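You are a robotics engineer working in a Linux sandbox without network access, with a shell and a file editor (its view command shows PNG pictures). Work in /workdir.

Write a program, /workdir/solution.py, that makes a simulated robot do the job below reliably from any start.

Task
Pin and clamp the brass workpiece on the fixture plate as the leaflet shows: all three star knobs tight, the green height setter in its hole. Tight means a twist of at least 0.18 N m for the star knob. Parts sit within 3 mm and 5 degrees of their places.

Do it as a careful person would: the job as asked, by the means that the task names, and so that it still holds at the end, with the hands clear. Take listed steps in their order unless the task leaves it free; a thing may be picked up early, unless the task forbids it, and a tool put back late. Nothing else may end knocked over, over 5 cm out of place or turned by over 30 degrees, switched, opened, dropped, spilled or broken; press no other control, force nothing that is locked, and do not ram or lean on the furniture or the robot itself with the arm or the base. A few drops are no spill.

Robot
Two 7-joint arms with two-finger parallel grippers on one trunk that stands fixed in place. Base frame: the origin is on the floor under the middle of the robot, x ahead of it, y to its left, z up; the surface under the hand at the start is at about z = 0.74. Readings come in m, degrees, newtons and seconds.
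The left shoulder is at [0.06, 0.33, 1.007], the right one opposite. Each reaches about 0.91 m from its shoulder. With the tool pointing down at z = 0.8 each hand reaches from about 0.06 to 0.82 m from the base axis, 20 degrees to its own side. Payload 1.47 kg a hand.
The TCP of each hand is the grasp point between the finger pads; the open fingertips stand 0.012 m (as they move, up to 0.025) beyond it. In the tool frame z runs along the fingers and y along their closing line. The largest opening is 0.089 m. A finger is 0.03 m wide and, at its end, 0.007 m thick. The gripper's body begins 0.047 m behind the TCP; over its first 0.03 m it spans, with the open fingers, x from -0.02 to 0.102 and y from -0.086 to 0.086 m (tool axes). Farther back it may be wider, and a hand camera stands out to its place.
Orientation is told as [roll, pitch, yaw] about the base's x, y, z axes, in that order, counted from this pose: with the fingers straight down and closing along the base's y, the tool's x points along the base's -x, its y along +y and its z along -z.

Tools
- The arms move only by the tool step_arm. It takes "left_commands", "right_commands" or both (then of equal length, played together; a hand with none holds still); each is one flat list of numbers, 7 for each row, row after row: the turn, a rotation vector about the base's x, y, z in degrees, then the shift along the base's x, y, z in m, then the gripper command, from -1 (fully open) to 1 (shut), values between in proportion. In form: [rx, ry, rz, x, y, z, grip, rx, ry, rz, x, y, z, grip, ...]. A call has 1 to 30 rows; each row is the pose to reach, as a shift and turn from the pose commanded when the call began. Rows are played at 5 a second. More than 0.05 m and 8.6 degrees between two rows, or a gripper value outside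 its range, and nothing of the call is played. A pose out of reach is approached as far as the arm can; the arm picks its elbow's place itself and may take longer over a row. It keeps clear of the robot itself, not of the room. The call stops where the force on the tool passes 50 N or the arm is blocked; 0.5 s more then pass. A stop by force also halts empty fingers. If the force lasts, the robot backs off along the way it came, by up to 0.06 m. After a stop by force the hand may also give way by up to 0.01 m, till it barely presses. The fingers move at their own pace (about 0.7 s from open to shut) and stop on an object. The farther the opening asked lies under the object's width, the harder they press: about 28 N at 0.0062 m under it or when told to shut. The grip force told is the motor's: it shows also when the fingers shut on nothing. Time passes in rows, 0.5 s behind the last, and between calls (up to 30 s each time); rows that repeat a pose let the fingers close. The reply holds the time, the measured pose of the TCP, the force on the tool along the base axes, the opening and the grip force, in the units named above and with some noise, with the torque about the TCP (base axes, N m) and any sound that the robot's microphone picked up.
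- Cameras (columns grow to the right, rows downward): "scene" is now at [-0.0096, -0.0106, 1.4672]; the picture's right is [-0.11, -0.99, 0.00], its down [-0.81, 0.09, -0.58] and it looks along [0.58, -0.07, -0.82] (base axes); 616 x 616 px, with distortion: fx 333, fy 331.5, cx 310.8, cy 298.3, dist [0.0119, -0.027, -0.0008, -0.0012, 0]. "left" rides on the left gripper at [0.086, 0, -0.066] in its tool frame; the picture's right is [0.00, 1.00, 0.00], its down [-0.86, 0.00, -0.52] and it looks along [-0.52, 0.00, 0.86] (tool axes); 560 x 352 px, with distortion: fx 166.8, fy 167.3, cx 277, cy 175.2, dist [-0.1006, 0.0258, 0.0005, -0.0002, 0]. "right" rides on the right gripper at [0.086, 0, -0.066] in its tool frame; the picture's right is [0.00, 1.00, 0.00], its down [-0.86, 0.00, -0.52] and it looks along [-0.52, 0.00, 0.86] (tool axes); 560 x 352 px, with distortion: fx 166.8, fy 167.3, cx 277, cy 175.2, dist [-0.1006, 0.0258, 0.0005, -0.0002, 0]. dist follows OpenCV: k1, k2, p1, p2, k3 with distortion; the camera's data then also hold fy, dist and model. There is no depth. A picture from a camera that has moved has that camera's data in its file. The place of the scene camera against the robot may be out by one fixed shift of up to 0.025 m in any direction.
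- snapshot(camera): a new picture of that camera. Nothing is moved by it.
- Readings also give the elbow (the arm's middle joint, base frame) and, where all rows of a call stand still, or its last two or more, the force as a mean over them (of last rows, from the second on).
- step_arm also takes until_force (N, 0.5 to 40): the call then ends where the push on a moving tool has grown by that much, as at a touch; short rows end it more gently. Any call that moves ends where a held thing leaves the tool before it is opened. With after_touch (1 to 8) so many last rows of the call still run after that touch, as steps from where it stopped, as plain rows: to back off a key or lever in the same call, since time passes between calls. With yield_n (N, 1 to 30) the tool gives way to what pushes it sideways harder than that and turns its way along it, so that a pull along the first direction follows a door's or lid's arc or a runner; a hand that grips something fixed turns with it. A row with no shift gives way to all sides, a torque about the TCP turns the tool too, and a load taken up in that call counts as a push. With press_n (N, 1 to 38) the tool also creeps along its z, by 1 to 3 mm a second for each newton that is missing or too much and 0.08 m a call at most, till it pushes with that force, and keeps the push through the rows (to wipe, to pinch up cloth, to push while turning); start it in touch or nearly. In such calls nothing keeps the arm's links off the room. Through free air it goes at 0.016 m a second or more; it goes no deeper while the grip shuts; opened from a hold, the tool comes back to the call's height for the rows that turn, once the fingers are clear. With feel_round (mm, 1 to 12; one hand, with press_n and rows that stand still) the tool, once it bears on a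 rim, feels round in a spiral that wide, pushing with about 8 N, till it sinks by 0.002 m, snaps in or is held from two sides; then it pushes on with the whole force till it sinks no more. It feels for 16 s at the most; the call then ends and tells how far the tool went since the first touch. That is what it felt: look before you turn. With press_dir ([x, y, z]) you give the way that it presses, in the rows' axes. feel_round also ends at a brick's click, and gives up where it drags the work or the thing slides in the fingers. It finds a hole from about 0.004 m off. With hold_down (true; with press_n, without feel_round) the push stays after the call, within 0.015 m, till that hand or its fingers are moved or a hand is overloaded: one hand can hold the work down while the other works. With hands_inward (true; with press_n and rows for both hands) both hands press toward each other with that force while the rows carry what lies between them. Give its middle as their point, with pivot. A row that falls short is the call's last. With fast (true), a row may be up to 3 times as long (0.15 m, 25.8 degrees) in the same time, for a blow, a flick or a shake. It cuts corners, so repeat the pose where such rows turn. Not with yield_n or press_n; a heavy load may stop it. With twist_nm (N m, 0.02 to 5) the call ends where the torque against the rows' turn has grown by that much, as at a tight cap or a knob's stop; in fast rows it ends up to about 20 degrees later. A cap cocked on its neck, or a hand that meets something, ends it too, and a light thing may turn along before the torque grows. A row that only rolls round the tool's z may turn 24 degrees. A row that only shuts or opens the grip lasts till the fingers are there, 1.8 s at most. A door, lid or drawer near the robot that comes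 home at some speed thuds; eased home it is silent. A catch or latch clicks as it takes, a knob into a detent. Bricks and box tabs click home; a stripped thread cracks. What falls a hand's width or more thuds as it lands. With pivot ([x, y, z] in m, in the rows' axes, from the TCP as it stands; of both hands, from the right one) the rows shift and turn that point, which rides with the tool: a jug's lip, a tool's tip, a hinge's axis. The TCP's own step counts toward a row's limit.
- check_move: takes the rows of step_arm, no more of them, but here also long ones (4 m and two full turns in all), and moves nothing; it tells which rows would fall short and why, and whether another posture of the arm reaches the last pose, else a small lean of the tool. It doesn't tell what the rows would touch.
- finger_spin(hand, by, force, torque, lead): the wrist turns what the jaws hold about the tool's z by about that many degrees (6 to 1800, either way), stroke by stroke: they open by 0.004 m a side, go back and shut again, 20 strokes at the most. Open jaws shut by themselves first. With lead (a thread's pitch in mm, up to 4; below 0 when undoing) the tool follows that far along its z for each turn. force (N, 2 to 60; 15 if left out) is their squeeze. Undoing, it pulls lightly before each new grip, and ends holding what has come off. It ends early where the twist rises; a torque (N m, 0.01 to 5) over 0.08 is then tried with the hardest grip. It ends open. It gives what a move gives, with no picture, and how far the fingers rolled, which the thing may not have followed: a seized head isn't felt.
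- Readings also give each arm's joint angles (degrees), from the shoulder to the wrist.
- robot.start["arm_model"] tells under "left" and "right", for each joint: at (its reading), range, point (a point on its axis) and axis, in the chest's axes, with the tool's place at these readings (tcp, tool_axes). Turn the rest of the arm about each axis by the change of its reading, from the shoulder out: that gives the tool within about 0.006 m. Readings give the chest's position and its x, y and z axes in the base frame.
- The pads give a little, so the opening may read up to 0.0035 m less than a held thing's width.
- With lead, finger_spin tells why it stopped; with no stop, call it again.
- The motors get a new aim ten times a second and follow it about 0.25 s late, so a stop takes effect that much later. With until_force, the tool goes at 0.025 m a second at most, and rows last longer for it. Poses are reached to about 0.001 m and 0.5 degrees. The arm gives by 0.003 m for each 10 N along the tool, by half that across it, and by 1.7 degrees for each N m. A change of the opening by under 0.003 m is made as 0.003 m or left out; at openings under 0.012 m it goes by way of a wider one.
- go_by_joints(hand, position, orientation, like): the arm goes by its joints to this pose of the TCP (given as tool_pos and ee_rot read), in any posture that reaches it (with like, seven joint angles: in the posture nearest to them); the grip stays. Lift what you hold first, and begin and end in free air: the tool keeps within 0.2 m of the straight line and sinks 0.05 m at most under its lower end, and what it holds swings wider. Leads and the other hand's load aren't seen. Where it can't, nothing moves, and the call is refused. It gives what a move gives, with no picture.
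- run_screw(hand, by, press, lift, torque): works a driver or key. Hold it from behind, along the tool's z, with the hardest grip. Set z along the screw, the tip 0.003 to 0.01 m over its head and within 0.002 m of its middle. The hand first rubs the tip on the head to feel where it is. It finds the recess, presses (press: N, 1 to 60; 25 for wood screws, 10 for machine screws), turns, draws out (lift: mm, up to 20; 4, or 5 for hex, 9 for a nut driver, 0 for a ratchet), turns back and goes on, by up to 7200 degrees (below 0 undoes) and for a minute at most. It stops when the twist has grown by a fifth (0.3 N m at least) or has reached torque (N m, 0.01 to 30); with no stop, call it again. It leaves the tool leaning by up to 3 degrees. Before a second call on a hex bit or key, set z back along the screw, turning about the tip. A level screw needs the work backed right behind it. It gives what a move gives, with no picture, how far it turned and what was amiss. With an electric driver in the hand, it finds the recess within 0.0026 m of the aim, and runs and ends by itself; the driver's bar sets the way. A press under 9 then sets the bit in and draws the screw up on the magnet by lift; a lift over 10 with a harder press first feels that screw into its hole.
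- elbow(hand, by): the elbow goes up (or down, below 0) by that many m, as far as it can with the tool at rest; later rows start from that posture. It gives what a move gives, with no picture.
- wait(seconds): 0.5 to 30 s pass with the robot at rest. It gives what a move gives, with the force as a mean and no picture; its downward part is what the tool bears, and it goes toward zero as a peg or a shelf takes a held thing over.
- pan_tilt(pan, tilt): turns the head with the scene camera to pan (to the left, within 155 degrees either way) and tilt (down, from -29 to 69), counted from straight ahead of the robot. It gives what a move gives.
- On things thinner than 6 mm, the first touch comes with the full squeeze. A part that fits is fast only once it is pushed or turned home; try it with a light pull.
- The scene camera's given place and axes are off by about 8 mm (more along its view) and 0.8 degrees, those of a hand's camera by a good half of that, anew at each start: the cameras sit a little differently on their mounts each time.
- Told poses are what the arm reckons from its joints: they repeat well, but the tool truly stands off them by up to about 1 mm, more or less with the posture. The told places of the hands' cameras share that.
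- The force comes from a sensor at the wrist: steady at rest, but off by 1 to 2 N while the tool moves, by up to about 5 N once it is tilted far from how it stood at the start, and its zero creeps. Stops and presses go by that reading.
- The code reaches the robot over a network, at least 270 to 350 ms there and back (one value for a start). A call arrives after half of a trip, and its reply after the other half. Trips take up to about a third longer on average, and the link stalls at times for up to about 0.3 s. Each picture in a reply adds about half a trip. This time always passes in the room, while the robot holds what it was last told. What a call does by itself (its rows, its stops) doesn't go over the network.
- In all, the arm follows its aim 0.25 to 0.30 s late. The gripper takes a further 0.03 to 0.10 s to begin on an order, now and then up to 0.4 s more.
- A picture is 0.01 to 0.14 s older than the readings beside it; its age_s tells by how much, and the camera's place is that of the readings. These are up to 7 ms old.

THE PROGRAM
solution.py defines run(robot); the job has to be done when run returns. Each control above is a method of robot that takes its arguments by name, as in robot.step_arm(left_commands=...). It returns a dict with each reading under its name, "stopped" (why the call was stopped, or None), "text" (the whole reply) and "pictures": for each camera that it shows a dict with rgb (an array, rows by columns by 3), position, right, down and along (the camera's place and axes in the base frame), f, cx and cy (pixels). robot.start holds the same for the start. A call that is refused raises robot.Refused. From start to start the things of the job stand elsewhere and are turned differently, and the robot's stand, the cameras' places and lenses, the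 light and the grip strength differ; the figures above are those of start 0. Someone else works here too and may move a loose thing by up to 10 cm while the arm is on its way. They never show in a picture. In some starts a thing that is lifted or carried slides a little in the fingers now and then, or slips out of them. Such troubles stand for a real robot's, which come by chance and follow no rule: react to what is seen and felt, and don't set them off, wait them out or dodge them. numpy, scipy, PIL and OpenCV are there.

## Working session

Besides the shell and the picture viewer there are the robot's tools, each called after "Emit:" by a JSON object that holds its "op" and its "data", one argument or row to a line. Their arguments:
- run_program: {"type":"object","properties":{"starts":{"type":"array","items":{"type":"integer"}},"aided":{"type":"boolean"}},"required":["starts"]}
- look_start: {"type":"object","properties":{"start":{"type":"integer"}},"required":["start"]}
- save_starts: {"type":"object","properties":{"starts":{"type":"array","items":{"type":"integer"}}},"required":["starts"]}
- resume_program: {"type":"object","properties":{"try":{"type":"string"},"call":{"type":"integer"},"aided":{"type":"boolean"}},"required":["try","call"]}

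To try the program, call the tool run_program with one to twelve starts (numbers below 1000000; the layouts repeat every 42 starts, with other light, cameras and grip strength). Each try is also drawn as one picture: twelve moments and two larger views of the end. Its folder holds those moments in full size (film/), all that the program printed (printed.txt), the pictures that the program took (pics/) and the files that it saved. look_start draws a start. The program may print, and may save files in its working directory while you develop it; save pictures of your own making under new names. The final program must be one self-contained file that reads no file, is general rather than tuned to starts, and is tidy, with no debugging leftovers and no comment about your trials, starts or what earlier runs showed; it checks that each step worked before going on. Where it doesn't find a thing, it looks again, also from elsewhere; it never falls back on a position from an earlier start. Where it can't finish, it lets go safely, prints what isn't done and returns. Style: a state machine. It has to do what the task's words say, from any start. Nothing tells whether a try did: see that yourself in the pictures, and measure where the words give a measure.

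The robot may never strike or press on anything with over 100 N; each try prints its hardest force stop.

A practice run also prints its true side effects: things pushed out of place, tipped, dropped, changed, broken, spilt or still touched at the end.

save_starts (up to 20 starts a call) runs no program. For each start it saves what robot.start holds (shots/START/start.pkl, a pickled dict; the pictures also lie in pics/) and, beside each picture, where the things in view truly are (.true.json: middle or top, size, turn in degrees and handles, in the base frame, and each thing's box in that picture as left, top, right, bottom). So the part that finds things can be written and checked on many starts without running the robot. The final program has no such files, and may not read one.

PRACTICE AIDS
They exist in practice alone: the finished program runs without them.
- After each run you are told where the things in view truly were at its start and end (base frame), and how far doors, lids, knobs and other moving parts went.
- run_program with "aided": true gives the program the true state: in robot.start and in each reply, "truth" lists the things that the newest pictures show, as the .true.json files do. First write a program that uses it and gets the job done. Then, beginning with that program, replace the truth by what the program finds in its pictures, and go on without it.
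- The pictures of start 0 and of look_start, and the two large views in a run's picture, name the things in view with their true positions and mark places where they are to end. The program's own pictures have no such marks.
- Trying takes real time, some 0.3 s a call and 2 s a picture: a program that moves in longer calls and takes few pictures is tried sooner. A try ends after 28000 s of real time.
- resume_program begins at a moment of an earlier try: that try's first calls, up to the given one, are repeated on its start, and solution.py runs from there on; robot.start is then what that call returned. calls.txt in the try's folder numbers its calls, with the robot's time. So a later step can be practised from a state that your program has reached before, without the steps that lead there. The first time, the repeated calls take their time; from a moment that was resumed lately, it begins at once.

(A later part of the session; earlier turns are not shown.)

```bash
cd /workdir; cat > common.py <<'E'
import json, pickle, numpy as np, cv2
def truth(s):
    seen={}
    for c in ['scene','left','right']:
        for t in json.load(open(f'/workdir/shots/{s}/pics/000_{c}.true.json'))['things']:
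            seen[(t['name'],tuple(t['centre']))]=t
    return [seen[k] for k in sorted(seen)]
def start(s): return pickle.load(open(f'/workdir/shots/{s}/start.pkl','rb'))
def K(p): return np.array([[p['f'],0,p['cx']],[0,p.get('fy',p['f']),p['cy']],[0,0,1.]])
def proj(p,P):
    P=np.asarray(P,float); sh=P.shape[:-1]
    R=np.array([p['right'],p['down'],p['along']],float)
    q=(P.reshape(-1,3)-np.array(p['position']))@R.T
    x=q[:,0]/q[:,2]; y=q[:,1]/q[:,2]
    k1,k2,p1,p2,k3=p['dist']; r2=x*x+y*y
    f=1+k1*r2+k2*r2*r2+k3*r2**3
    xd=x*f+2*p1*x*y+p2*(r2+2*x*x); yd=y*f+p1*(r2+2*y*y)+2*p2*x*y
    return np.stack([p['f']*xd+p['cx'],p['fy']*yd+p['cy']],-1).reshape(sh+(2,))
def ortho(p,x0,x1,y0,y1,z,res):
    xs=np.arange(x1,x0,-res); ys=np.arange(y1,y0,-res)
    X,Y=np.meshgrid(xs,ys,indexing='ij')
    uv=proj(p,np.stack([X,Y,np.full_like(X,z)],-1)).astype(np.float32)
    return cv2.remap(p['rgb'],uv[...,0],uv[...,1],cv2.INTER_CUBIC)
E
python3 - <<'E'
from common import *
import collections
for s in list(range(45))+[84,126]:
    T=truth(s)
    d=collections.defaultdict(list)
    for t in T: d[t['name']].append(t)
    out=f'{s}: '
    for n in ['knob holder','pin holder']:
        if d[n]: out+=f"{n[:3]} {d[n][0]['centre'][:2]} {d[n][0]['yaw']} "
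    for n,k in [('dowel pin','P'),('black heel post','H'),('green height setter','G'),('star knob','K'),('red strap clamp','C'),('brass workpiece','W'),('brown spoil board','S')]:
        out+=k+str([t['tilt'] for t in d[n]]).replace(' ','')+' '
    print(out)
allT=[t for s in range(42) for t in truth(s)]
for n in set(t['name'] for t in allT):
    a=np.array([t['centre'] for t in allT if t['name']==n]); print(n,len(a),a.min(0),a.max(0), set(tuple(t['size']) for t in allT if t['name']==n))
for g in range(4):
    ims=[]
    for s in range(g*12,min(g*12+12,45)):
        p=start(s)['pictures']['scene']
        im=ortho(p,0.3,0.95,-0.65,0.5,0.745,0.002)
        cv2.putText(im,str(s),(5,20),0,0.7,(255,255,0),2)
        ims.append(im)
    while len(ims)<12: ims.append(ims[0]*0)
    cv2.imwrite(f'v/m{g}.png',np.vstack([np.hstack(ims[i*3:i*3+3]) for i in range(4)])[...,::-1])
E
```

```text
0: kno [0.583, -0.26] -90.0 pin [0.563, 0.235] -90.0 P[0,0] H[0,0,90] G[90] K[90,90,90] C[0,0,0] W[0] S[0] 
1: kno [0.633, -0.26] -90.0 P[0,0] H[0,0,0] G[0] K[90,90,90] C[0,0,0] W[0] S[0] 
2: pin [0.613, 0.135] -90.0 P[0,0] H[90,0,0] G[0] K[90,90,90] C[0,0,0] W[0] S[0] 
3: kno [0.683, -0.36] -90.0 P[0,0] H[0,0,0] G[0] K[90,90,90] C[0,0,0] W[0] S[0] 
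4: kno [0.683, -0.31] -90.0 pin [0.663, 0.185] -90.0 P[0,0] H[0,0,0] G[0] K[78,99,90] C[0,0,0] W[0] S[0] 
5: kno [0.583, -0.21] -90.0 pin [0.563, 0.285] -90.0 P[0,0] H[0,0,0] G[0] K[90,90,90] C[0,0,0] W[0] S[0] 
6: pin [0.713, 0.235] -90.0 P[0,0] H[0,0,0] G[0] K[90,90,90] C[0,0,0] W[0] S[0] 
7: kno [0.683, -0.26] -90.0 P[0,0] H[0,0,0] G[0] K[90,90,90] C[0,0,0] W[0] S[0] 
8: kno [0.683, -0.21] -90.0 P[0,0] H[0,0,0] G[0] K[180,90,90] C[0,0,0] W[0] S[0] 
9: kno [0.633, -0.21] -90.0 P[0,0] H[0,0,0] G[0] K[90,103,96] C[0,0,0] W[0] S[0] 
10: kno [0.633, -0.26] -90.0 pin [0.539, 0.258] -86.0 P[0,0] H[0,90,0] G[0] K[100,90,90] C[0,0,0] W[0] S[0] 
11: kno [0.683, -0.36] -90.0 P[0,0] H[0,0,90] G[0] K[90,90,90] C[0,0,0] W[0] S[0] 
12: kno [0.583, -0.36] -90.0 pin [0.563, 0.135] -90.0 P[0,0] H[0,0,0] G[0] K[90,90,90] C[0,0,0] W[0] S[0] 
13: kno [0.633, -0.21] -90.0 P[0,0] H[0,0,0] G[0] K[90,90,90] C[0,0,0] W[0] S[0] 
14: kno [0.588, -0.247] -81.0 P[0,0] H[0,0,0] G[0] K[99,90,124] C[0,0,0] W[0] S[0] 
15: kno [0.683, -0.31] -90.0 pin [0.663, 0.185] -90.0 P[0,0] H[0,0,0] G[0] K[90,97,90] C[0,0,0] W[0] S[0] 
16: kno [0.633, -0.31] -90.0 pin [0.594, 0.201] -91.0 P[0,90] H[0,0,0] G[0] K[90,90,90] C[0,0,0] W[0] S[0] 
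17: kno [0.733, -0.36] -90.0 P[0,0] H[0,0,0] G[0] K[98,90,97] C[0,0,0] W[0] S[0] 
18: kno [0.633, -0.31] -90.0 pin [0.613, 0.185] -90.0 P[0,0] H[0,0,0] G[0] K[90,98,98] C[0,0,0] W[0] S[0] 
19: kno [0.583, -0.26] -90.0 pin [0.563, 0.235] -90.0 P[0,0] H[0,0,0] G[0] K[100,96,90] C[0,0,0] W[0] S[0] 
20: kno [0.683, -0.36] -90.0 pin [0.663, 0.135] -90.0 P[0,0] H[0,90,0] G[0] K[90,95,90] C[0,0,0] W[0] S[0] 
21: kno [0.663, -0.138] -108.0 pin [0.613, 0.285] -90.0 P[0,0] H[0,0,0] G[0] K[90,90,90] C[0,0,0] W[0] S[0] 
22: P[0,0] H[0,0,0] G[0] K[97,90,74] C[0,0,0] W[0] S[0] 
23: kno [0.683, -0.31] -90.0 P[0,0] H[90,0,0] G[0] K[90,90,90] C[0,0,0] W[0] S[0] 
24: kno [0.633, -0.31] -90.0 pin [0.613, 0.185] -90.0 P[0,0] H[0,0,0] G[0] K[90,90,90] C[0,0,0] W[0] S[0] 
25: kno [0.633, -0.21] -90.0 pin [0.613, 0.285] -90.0 P[0,0] H[0,0,0] G[0] K[90,90,90] C[0,0,0] W[0] S[0] 
26: pin [0.563, 0.235] -90.0 P[0,0] H[0,0,0] G[0] K[90,90,99] C[0,0,0] W[0] S[0] 
27: kno [0.683, -0.26] -90.0 pin [0.663, 0.235] -90.0 P[0,90] H[0,0,0] G[0] K[90,90,90] C[0,0,0] W[0] S[0] 
28: pin [0.663, 0.235] -90.0 P[0,0] H[0,0,0] G[0] K[90,98,90] C[0,0,0] W[0] S[0] 
29: kno [0.633, -0.21] -90.0 pin [0.613, 0.285] -90.0 P[0,0] H[0,0,0] G[0] K[90,90,90] C[0,0,0] W[0] S[0] 
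30: kno [0.633, -0.21] -90.0 pin [0.613, 0.285] -90.0 P[0,0] H[0,0,90] G[0] K[90,78,90] C[0,0,0] W[0] S[0] 
31: kno [0.683, -0.36] -90.0 pin [0.663, 0.135] -90.0 P[0,0] H[0,0,0] G[0] K[90,90,90] C[0,0,0] W[0] S[0] 
32: kno [0.683, -0.26] -90.0 pin [0.663, 0.235] -90.0 P[0] H[0,0,0] G[0] K[90,96,90] C[0,0,0] W[0] S[0] 
33: kno [0.583, -0.21] -90.0 pin [0.563, 0.285] -90.0 P[0,0] H[0,0,0] G[0] K[90,90,100] C[0,0,0] W[0] S[0] 
34: kno [0.633, -0.31] -90.0 pin [0.613, 0.185] -90.0 P[0,0] H[0,0,0] G[0] K[90,90,90] C[0,0,0] W[0] S[0] 
35: kno [0.683, -0.26] -90.0 P[0,0] H[0,0,0] G[0] K[90,90,90] C[0,0,0] W[0] S[0] 
36: kno [0.683, -0.16] -90.0 P[0,0] H[0,0,0] G[0] K[90,90,90] C[0,0,0] W[0] S[0] 
37: kno [0.683, -0.16] -90.0 P[0,0] H[0,0,0] G[0] K[90,90,90] C[0,0,0] W[0] S[0] 
38: kno [0.627, -0.232] -77.0 P[0,0] H[0,0,0] G[0] K[78,77,90] C[0,0,0] W[0] S[0] 
39: kno [0.633, -0.31] -90.0 pin [0.613, 0.185] -90.0 P[0,0] H[0,0,0] G[0] K[90,90,90] C[0,0,0] W[0] S[0] 
40: pin [0.713, 0.235] -90.0 P[0,0] H[0,0,0] G[0] K[90,90,90] C[0,0,0] W[0] S[0] 
41: kno [0.683, -0.26] -90.0 P[0,0] H[0,0,0] G[0] K[90,90,90] C[0,0,0] W[0] S[0] 
42: pin [0.563, 0.235] -90.0 P[0,0] H[0,0,90] G[90] K[90,90,90] C[0,0,0] W[0] S[0] 
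43: pin [0.613, 0.235] -90.0 P[0,0] H[0,0,0] G[0] K[90,90,90] C[0,0,0] W[0] S[0] 
44: kno [0.672, -0.387] -96.0 pin [0.613, 0.135] -90.0 P[0,0] H[90,0,0] G[0] K[90,90,90] C[0,0,0] W[0] S[0] 
84: kno [0.583, -0.26] -90.0 pin [0.563, 0.235] -90.0 P[0,0] H[0,0,90] G[90] K[90,90,90] C[0,0,0] W[0] S[0] 
126: pin [0.563, 0.235] -90.0 P[0,0] H[0,0,90] G[90] K[90,90,90] C[0,0,0] W[0] S[0] 
brass collar bush 2 [0.583 0.473 0.748] [0.633 0.573 0.748] {(0.026, 0.026, 0.017)}
brown spoil board 42 [ 0.38  -0.51   0.746] [ 0.79  -0.01   0.746] {(0.1, 0.056, 0.012)}
green height setter 42 [ 0.344 -0.132  0.753] [0.759 0.405 0.755] {(0.026, 0.026, 0.031)}
pin holder 26 [0.539 0.135 0.748] [0.713 0.285 0.748] {(0.15, 0.096, 0.016)}
tallest rib 17 [ 0.39  -0.606  0.807] [ 0.54  -0.406  0.807] {(0.006, 0.056, 0.124)}
star knob 126 [ 0.356 -0.495  0.75 ] [0.86  0.154 0.772] {(0.033, 0.028, 0.064)}
red strap clamp 126 [ 0.333 -0.124  0.745] [0.836 0.444 0.745] {(0.071, 0.022, 0.01)}
brass workpiece 42 [ 0.349 -0.461  0.745] [0.594 0.086 0.745] {(0.1, 0.056, 0.01)}
knob holder 36 [ 0.583 -0.36   0.759] [ 0.733 -0.138  0.759] {(0.156, 0.046, 0.038)}
dowel pin 83 [ 0.316 -0.182  0.746] [0.804 0.371 0.758] {(0.012, 0.012, 0.036)}
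black heel post 126 [ 0.379 -0.143  0.749] [0.912 0.389 0.766] {(0.018, 0.018, 0.042)}
```

View /workdir/v/m0.png

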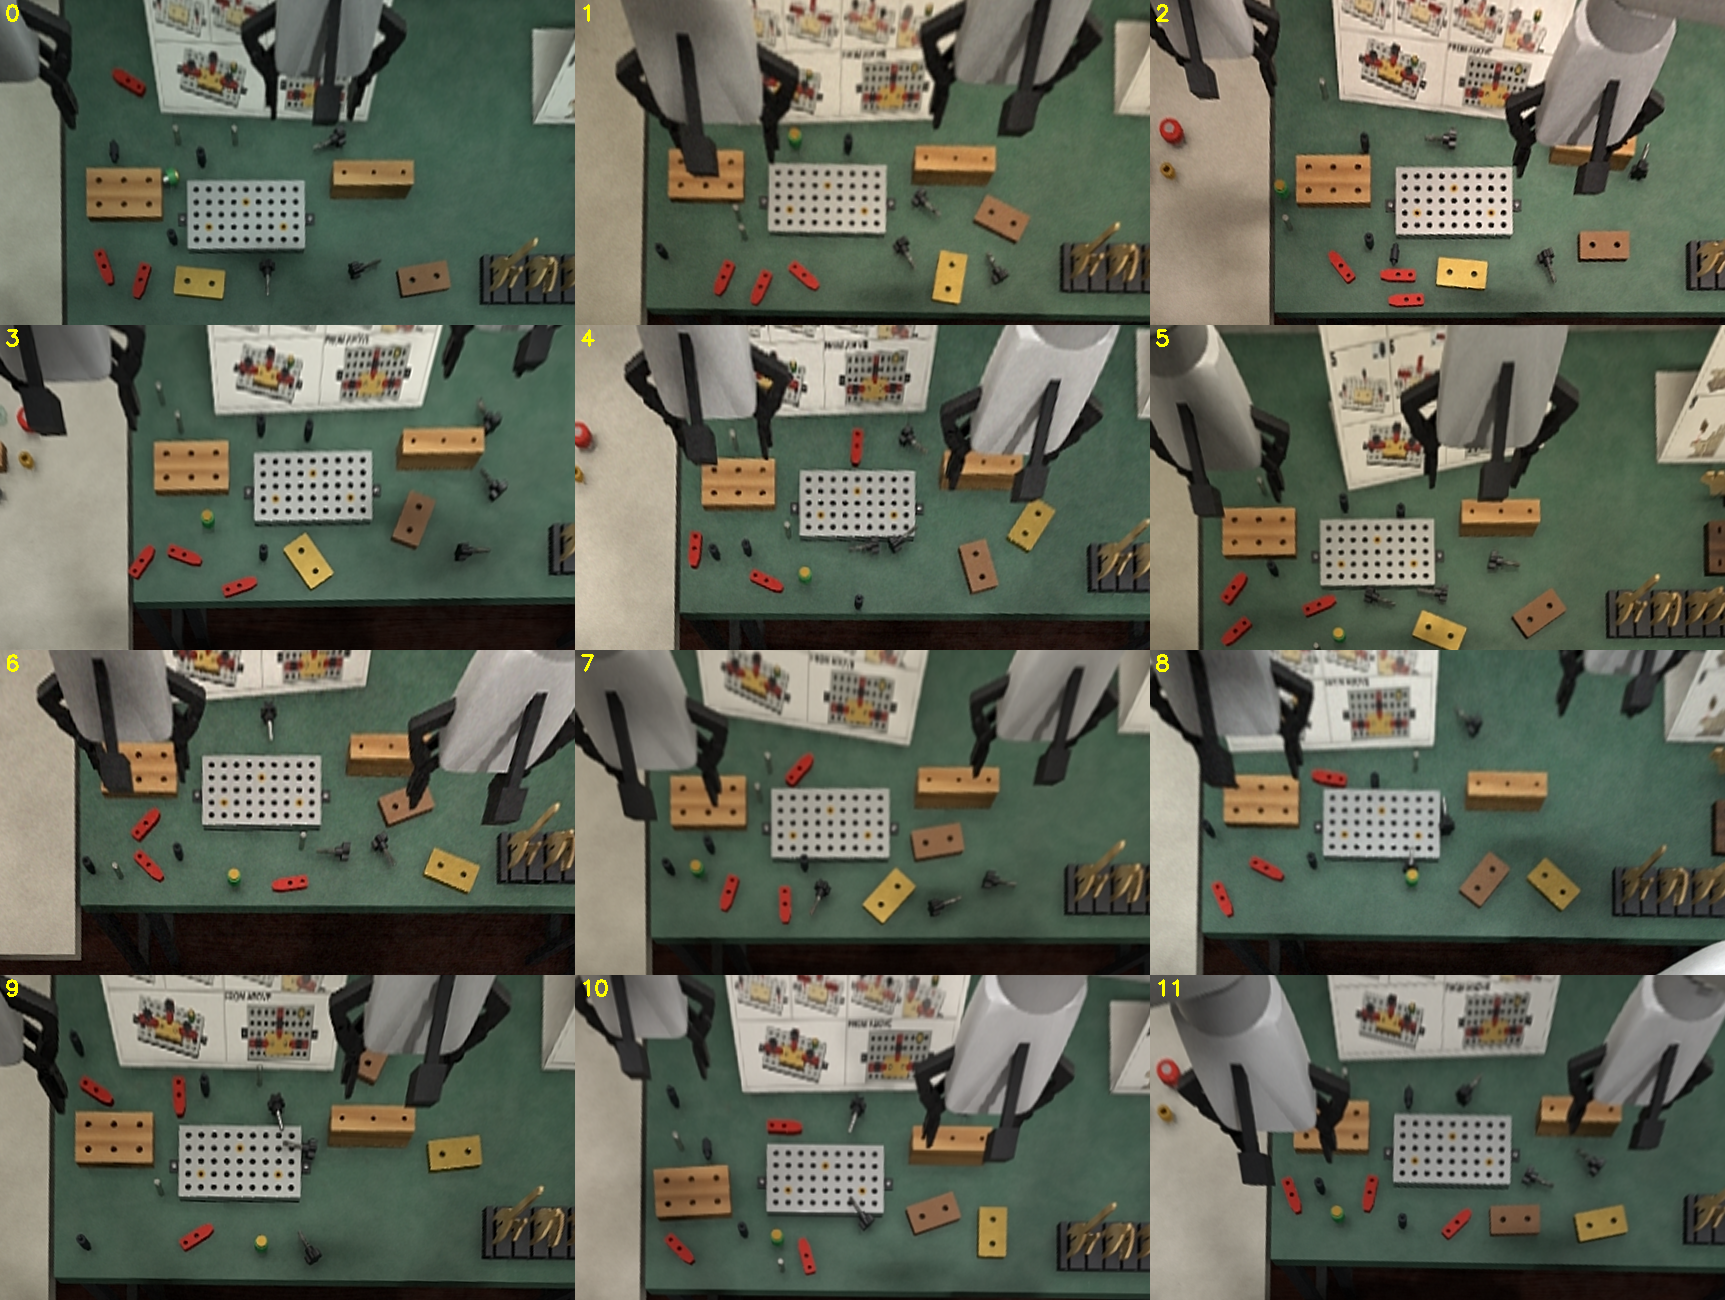

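View /workdir/v/m1.png

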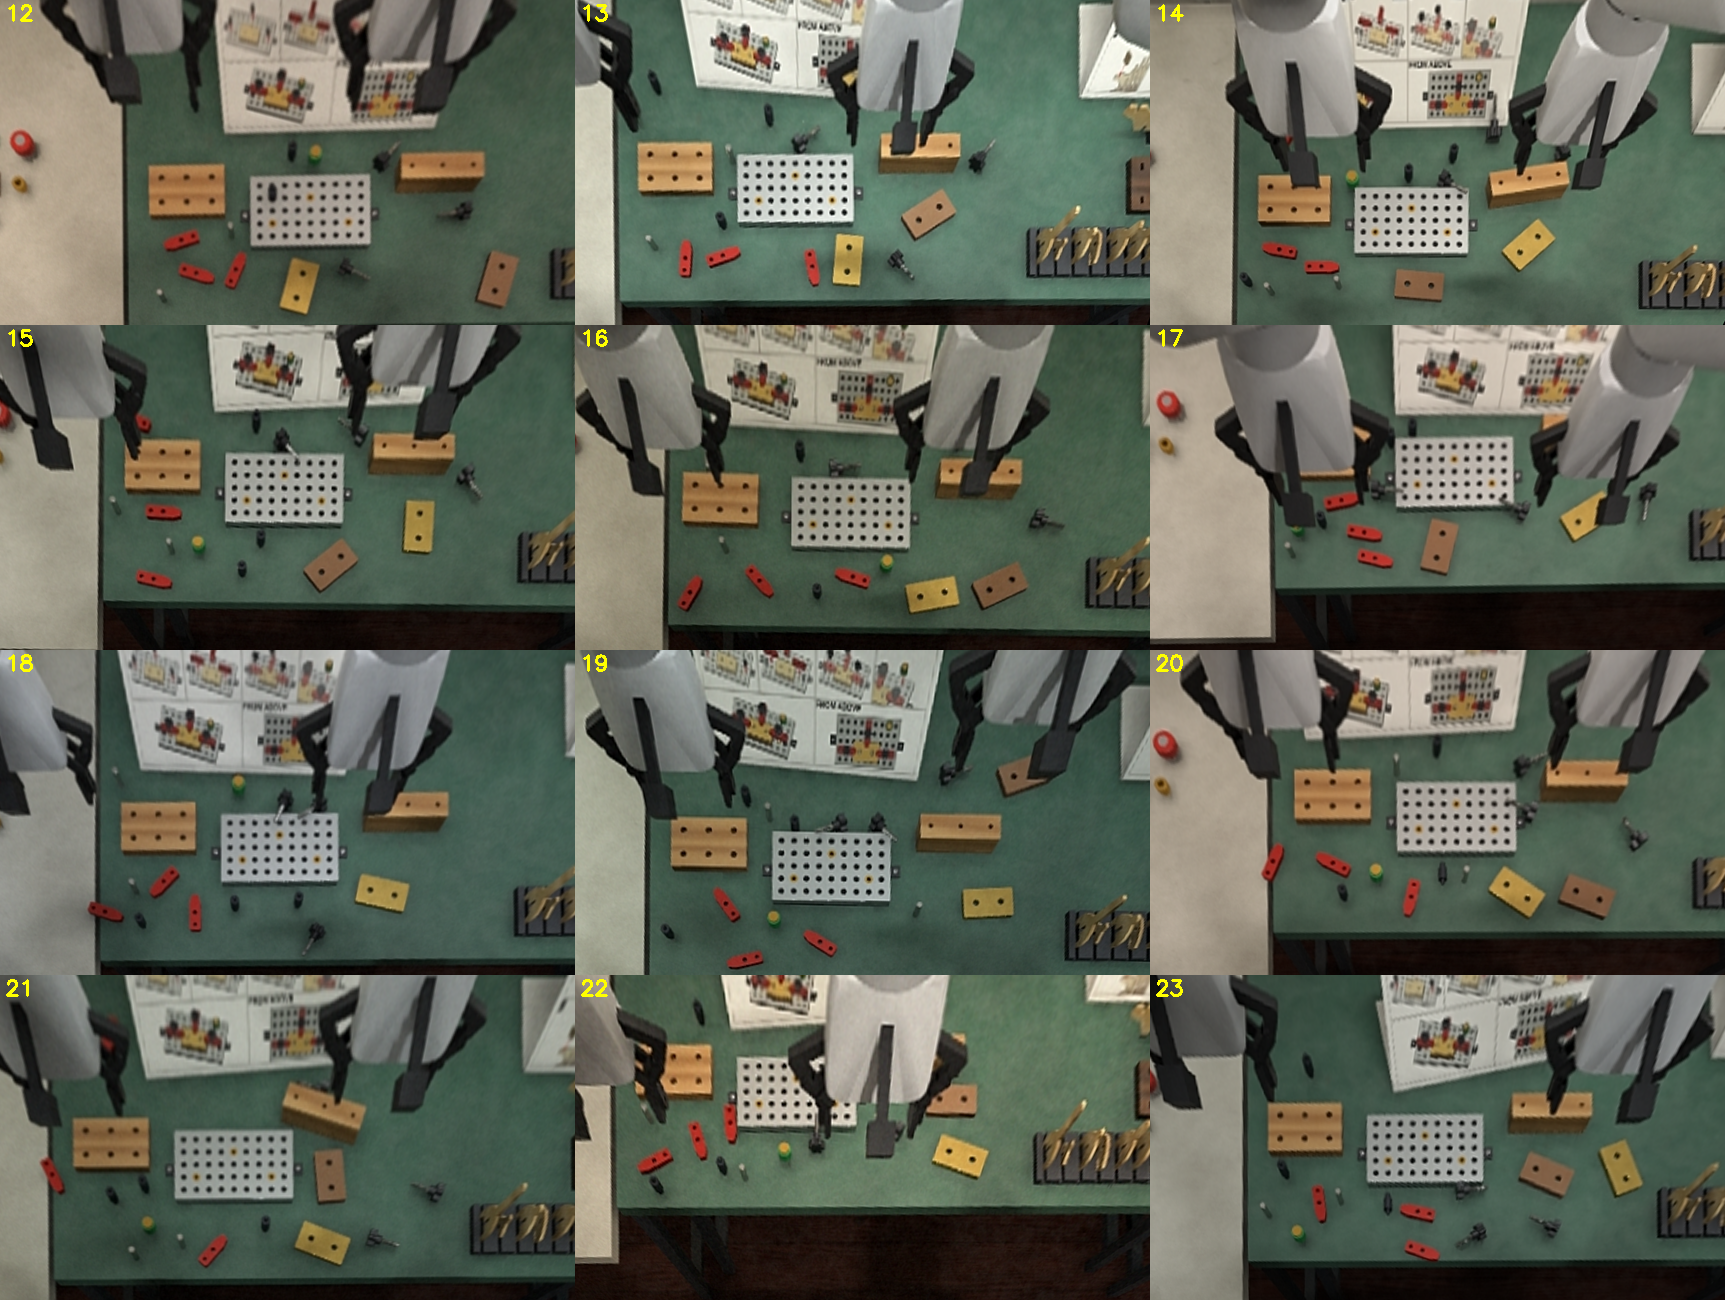

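View /workdir/v/m2.png

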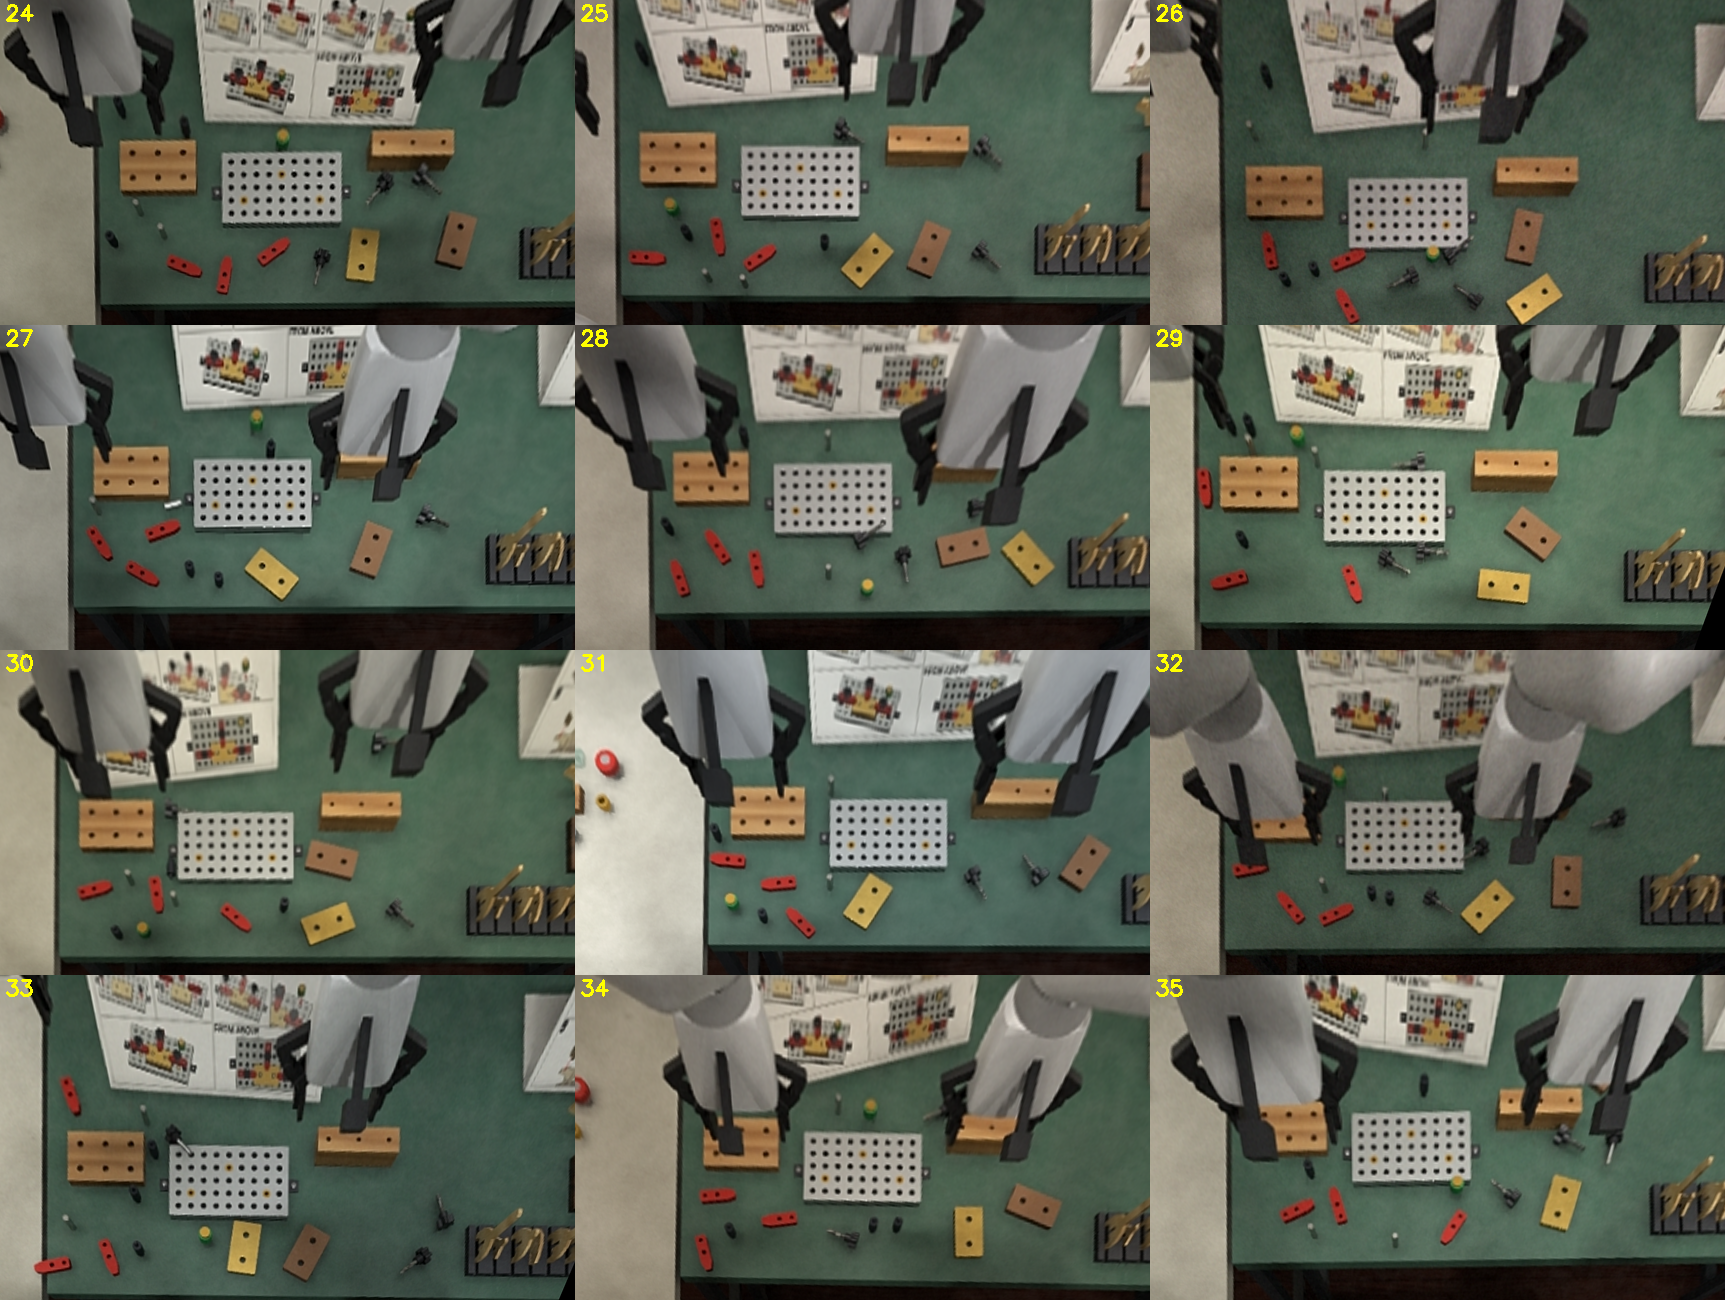

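View /workdir/v/m3.png

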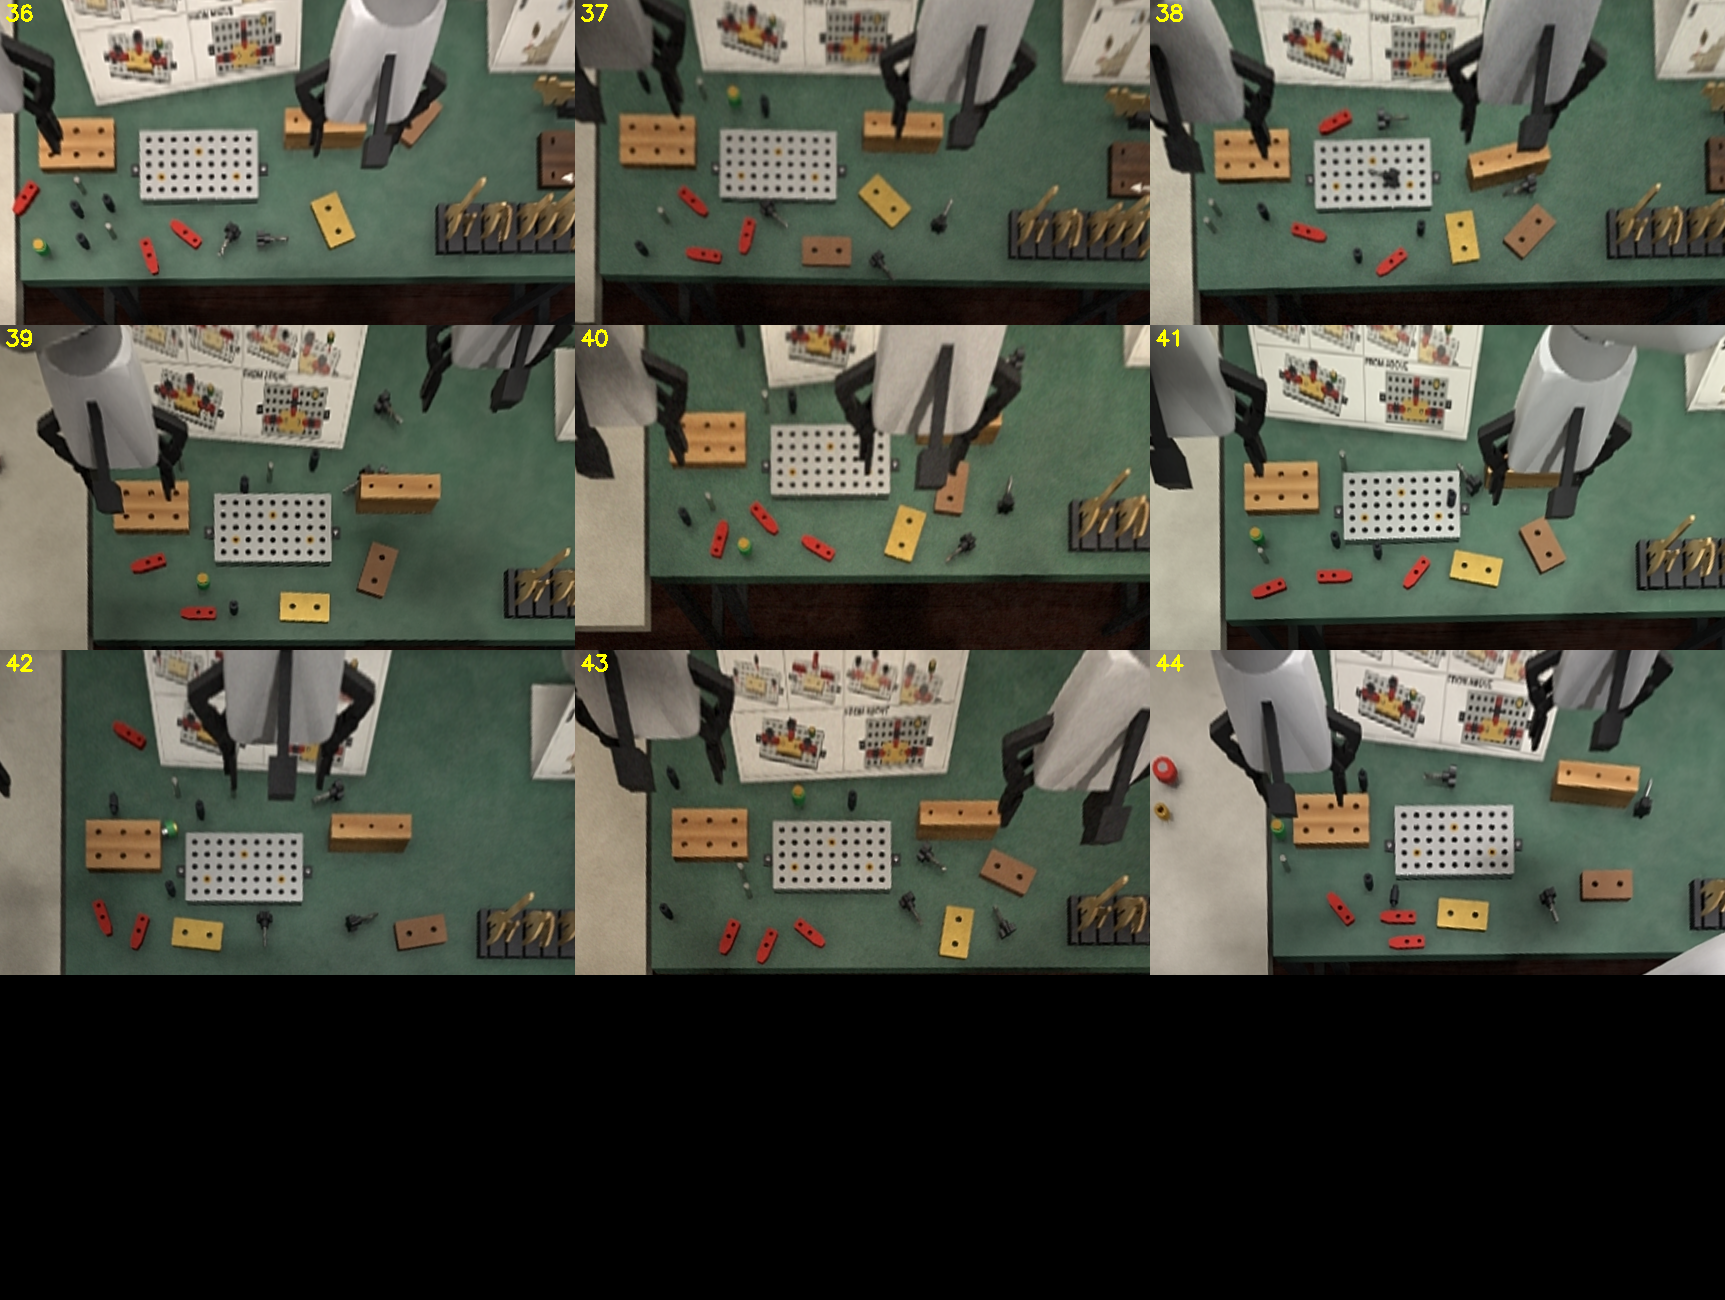

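```bash
cd /workdir; cat > xlib.py <<'E'
import numpy as np, cv2, pickle, time
from scipy.spatial.transform import Rotation as Rot
R0=np.diag([-1.,1,-1])
def rpy(r,p,y): return Rot.from_euler('xyz',[r,p,y],degrees=True).as_matrix()@R0
def to_rpy(R): return Rot.from_matrix(R@R0).as_euler('xyz',degrees=True)
class X:
    def __init__(s,robot):
        s.r=robot; s.last=robot.start; s.grip={'left':-1,'right':-1}; s.n=0
    def pose(s,h): return np.array(s.last[h+'_tool_pos']), rpy(*s.last[h+'_ee_rot'])
    def take(s,rep,verbose=False):
        if 'left_tool_pos' in rep: s.last=rep
        if verbose: print(rep['text'], list(rep['pictures']))
        return rep
    def move(s,h,p=None,R=None,grip=None,step=0.04,dstep=8,hold=0,verbose=False,**kw):
        p0,Ra=s.pose(h)
        p=p0 if p is None else np.array(p,float); R=Ra if R is None else R
        if grip is not None: s.grip[h]=grip
        rv=Rot.from_matrix(R@Ra.T).as_rotvec(degrees=True); d=p-p0
        n=int(max(1,np.ceil(np.linalg.norm(d)/step),np.ceil(np.linalg.norm(rv)/dstep)))
        m=min(n,30-hold)
        rows=[[*(rv*min(i,m)/n),*(d*min(i,m)/n),s.grip[h]] for i in range(1,m+1+hold)]
        rep=s.take(s.r.step_arm(**{h+'_commands':[float(v) for r in rows for v in r]},**kw),verbose)
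        if m<n and not rep['stopped']: return s.move(h,p,R,step=step,dstep=dstep,hold=hold,**kw)
        q,Q=s.pose(h)
        print(f"t={rep['clock']} {h} ->",p.round(4),to_rpy(R).round(1),'err mm',((q-p)*1000).round(1),'deg',Rot.from_matrix(Q@R.T).as_rotvec(degrees=True).round(1),'F',rep[h+'_force'],'M',rep[h+'_moment'],'w',rep[h+'_width'],rep[h+'_finger_force'],'stop',rep['stopped'])
        return rep
    def snap(s,c,tag='',verbose=False):
        rep=s.r.snapshot(camera=c)
        if verbose: print(rep['text'], list(rep))
        p=rep['pictures'][c]; s.n+=1
        d=dict(p); d['state']={k:v for k,v in s.last.items() if k not in('pictures','text')}; d['truth']=rep.get('truth')
        pickle.dump(d,open(f'snap_{s.n:03d}_{c}_{tag}.pkl','wb'))
        return p
E
cat > mk.sh <<'E'
#!/bin/bash
cat /workdir/xlib.py - > /workdir/solution.py
E
chmod +x mk.sh; ./mk.sh <<'E'
def run(robot):
    x=X(robot)
    t=time.time()
    x.move('left',[0.35,0.40,1.05],rpy(0,0,0),verbose=True)
    print(time.time()-t)
    x.move('right',[0.35,-0.40,1.05],rpy(0,0,0))
    x.snap('scene',verbose=True)
    print(time.time()-t)
    # leaflet
    for y in (-0.11,-0.01,0.09):
        x.move('right',[0.64,y,0.93],rpy(0,-30,0))
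        x.snap('right','leaf')
        x.move('right',[0.66,y,0.84],rpy(0,-30,0))
        x.snap('right','leaf')
        x.move('right',[0.64,y,0.93],rpy(0,-30,0))
    x.move('right',[0.53,-0.01,0.88],rpy(0,0,0))
    x.snap('right','plate')
    x.move('right',[0.53,-0.01,0.80],rpy(0,0,0))
    x.snap('right','plate')
    x.move('right',[0.39,-0.052,0.82],rpy(0,0,0))
    x.move('right',[0.39,-0.052,0.79],rpy(0,0,0))
    x.snap('right','knob')
    x.move('right',[0.39,0.086,0.79],rpy(0,0,0))
    x.snap('right','brass')
    x.move('right',[0.39,0.086,0.9],rpy(0,0,0))
    x.move('right',[0.35,-0.40,1.0],rpy(0,0,0))
    x.move('left',[0.40,0.24,0.79],rpy(0,0,0))
    x.snap('left','clamp')
    x.move('left',[0.40,0.24,0.83],rpy(0,0,0))
    x.move('left',[0.47,0.137,0.83],rpy(0,0,0))
    x.move('left',[0.47,0.137,0.805],rpy(0,0,0))
    x.snap('left','post')
    x.move('left',[0.594,0.143,0.805],rpy(0,0,0))
    x.snap('left','setter')
    x.move('left',[0.652,0.257,0.805],rpy(0,0,0))
    x.move('left',[0.652,0.257,0.785],rpy(0,0,0))
    x.snap('left','lpost')
    x.move('left',[0.652,0.257,0.88],rpy(0,0,0))
    print(time.time()-t)
E
```

```text
(no output)
```

Emit:
{"op": "run_program", "data": {
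  "starts": [0],
  "aided": true
}}

```text
start 0: the program ran to its end; ended at 59 s after 41 calls; force stops 0; side effects: none; picture: runs/005_start0/film.png
truly, at the start (base frame, m): dowel pin middle [0.674, 0.127, 0.758], turned 140.0 degrees; dowel pin middle [0.673, 0.012, 0.758], turned -13.0 degrees; brown spoil board middle [0.392, -0.371, 0.746], turned 100.0 degrees; brass workpiece middle [0.386, 0.086, 0.745], turned -96.0 degrees; black heel post middle [0.652, 0.257, 0.749], turned 91.0 degrees; red strap clamp middle [0.794, 0.227, 0.745], turned 59.0 degrees; black heel post middle [0.47, 0.137, 0.761], turned 174.0 degrees; red strap clamp middle [0.391, 0.205, 0.745], turned 163.0 degrees; black heel post middle [0.629, 0.079, 0.761], turned 83.0 degrees; red strap clamp middle [0.418, 0.279, 0.745], turned -161.0 degrees; green height setter middle [0.594, 0.143, 0.753], turned -159.0 degrees; star knob middle [0.415, -0.251, 0.754], turned -159.0 degrees; star knob middle [0.39, -0.052, 0.754], turned 91.0 degrees; star knob middle [0.665, -0.176, 0.754], turned 23.0 degrees; knob holder middle [0.583, -0.26, 0.759], turned -90.0 degrees; pin holder middle [0.563, 0.235, 0.748], turned -90.0 degrees
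truly, at the end (base frame, m): dowel pin middle [0.674, 0.127, 0.758], turned 140.0 degrees; dowel pin middle [0.673, 0.012, 0.758], turned -13.0 degrees; brown spoil board middle [0.392, -0.371, 0.746], turned 100.0 degrees; brass workpiece middle [0.386, 0.086, 0.745], turned -96.0 degrees; black heel post middle [0.652, 0.257, 0.749], turned 91.0 degrees; red strap clamp middle [0.794, 0.227, 0.745], turned 59.0 degrees; black heel post middle [0.47, 0.137, 0.761], turned 174.0 degrees; red strap clamp middle [0.391, 0.205, 0.745], turned 163.0 degrees; black heel post middle [0.629, 0.079, 0.761], turned 83.0 degrees; red strap clamp middle [0.418, 0.279, 0.745], turned -161.0 degrees; green height setter middle [0.594, 0.143, 0.753], turned -159.0 degrees; star knob middle [0.415, -0.251, 0.754], turned -159.0 degrees; star knob middle [0.39, -0.052, 0.754], turned 91.0 degrees; star knob middle [0.665, -0.176, 0.754], turned 23.0 degrees; pin holder middle [0.563, 0.235, 0.748], turned -90.0 degrees; tallest rib middle [0.39, -0.506, 0.807], turned -90.0 degrees
0.01] w 0.0888 0.0 stop None
t=27.1 right -> [0.64 0.09 0.93] [  0. -30.   0.] err mm [ 0.3 -0.7 -0.2] deg [ 0.2 -0.1  0.1] F [0.3, 0.1, 0.1] M [-0.02, 0.09, -0.03] w 0.0888 0.0 stop None
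t=28.9 right -> [ 0.53 -0.01  0.88] [0. 0. 0.] err mm [-0.1  0.2  0.7] deg [ 0.  -0.3  0.1] F [0.4, 0.1, 0.3] M [-0.02, 0.07, 0.0] w 0.0888 0.1 stop None
t=30.9 right -> [ 0.53 -0.01  0.8 ] [0. 0. 0.] err mm [-0.3 -0.3 -1.1] deg [0.  0.3 0. ] F [0.2, 0.2, 0.2] M [-0.03, 0.05, 0.0] w 0.0888 0.1 stop None
t=33.9 right -> [ 0.39  -0.052  0.82 ] [0. 0. 0.] err mm [1.4 0.3 0.4] deg [ 0.1 -0.  -0.1] F [0.1, 0.1, 0.3] M [-0.01, 0.03, 0.0] w 0.0888 0.1 stop None
t=34.9 right -> [ 0.39  -0.052  0.79 ] [0. 0. 0.] err mm [-0.1  0.5  0.1] deg [ 0.1  0.1 -0.1] F [0.0, 0.1, 0.2] M [-0.01, 0.0, 0.0] w 0.0888 0.1 stop None
t=37.2 right -> [0.39  0.086 0.79 ] [0. 0. 0.] err mm [-0.5  0.2 -0.3] deg [-0.1  0.1  0.2] F [0.0, -0.2, 0.1] M [0.03, 0.02, 0.0] w 0.0888 0.1 stop None
t=39.3 right -> [0.39  0.086 0.9  ] [0. 0. 0.] err mm [ 0.  -1.   0.1] deg [-0.1 -0.1 -0.3] F [-0.2, 0.4, 0.2] M [-0.05, -0.01, -0.02] w 0.0888 0.0 stop None
t=42.8 right -> [ 0.35 -0.4   1.  ] [0. 0. 0.] err mm [-0.6  0.1  0.4] deg [ 0.2 -0.3  0.1] F [0.2, 0.0, 0.6] M [0.0, 0.03, 0.0] w 0.0888 0.1 stop None
t=45.5 left -> [0.4  0.24 0.79] [0. 0. 0.] err mm [ 0.   0.  -0.1] deg [ 0.1  0.1 -0. ] F [0.8, 0.4, 0.1] M [-0.06, 0.1, 0.0] w 0.0888 0.0 stop None
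t=47.4 left -> [0.4  0.24 0.83] [0. 0. 0.] err mm [-0.7  0.1  0.4] deg [ 0.  -0.1  0. ] F [0.2, 0.4, -0.6] M [-0.06, 0.03, 0.0] w 0.0888 0.1 stop None
t=49.9 left -> [0.47  0.137 0.83 ] [0. 0. 0.] err mm [ 0.1  0.5 -0.5] deg [ 0.  -0.1  0. ] F [0.1, 0.6, 0.0] M [-0.1, 0.01, 0.0] w 0.0888 0.1 stop None
t=51.0 left -> [0.47  0.137 0.805] [0. 0. 0.] err mm [-0.7 -0.1  0.2] deg [0.  0.4 0. ] F [0.1, 0.0, -0.1] M [-0.01, 0.01, 0.0] w 0.0888 0.1 stop None
t=53.1 left -> [0.594 0.143 0.805] [0. 0. 0.] err mm [-0.1 -0.1 -0.7] deg [0.  0.1 0. ] F [0.5, 0.1, -0.4] M [-0.02, 0.07, 0.0] w 0.0888 0.1 stop None
t=55.3 left -> [0.652 0.257 0.805] [0. 0. 0.] err mm [0.5 0.  1.2] deg [-0.2 -0.1 -0. ] F [0.2, -0.1, -0.3] M [0.01, 0.04, -0.01] w 0.0888 0.0 stop None
t=56.4 left -> [0.652 0.257 0.785] [0. 0. 0.] err mm [0.4 0.2 0. ] deg [ 0.  -0.1  0. ] F [0.2, 0.4, -0.2] M [-0.06, 0.04, 0.01] w 0.0888 0.0 stop None
t=58.5 left -> [0.652 0.257 0.88 ] [0. 0. 0.] err mm [-1.2  0.6 -0.2] deg [ 0.  -0.1  0.1] F [0.1, 0.2, -0.1] M [-0.03, 0.02, -0.01] w 0.0888 0.2 stop None
91.55528283119202
```

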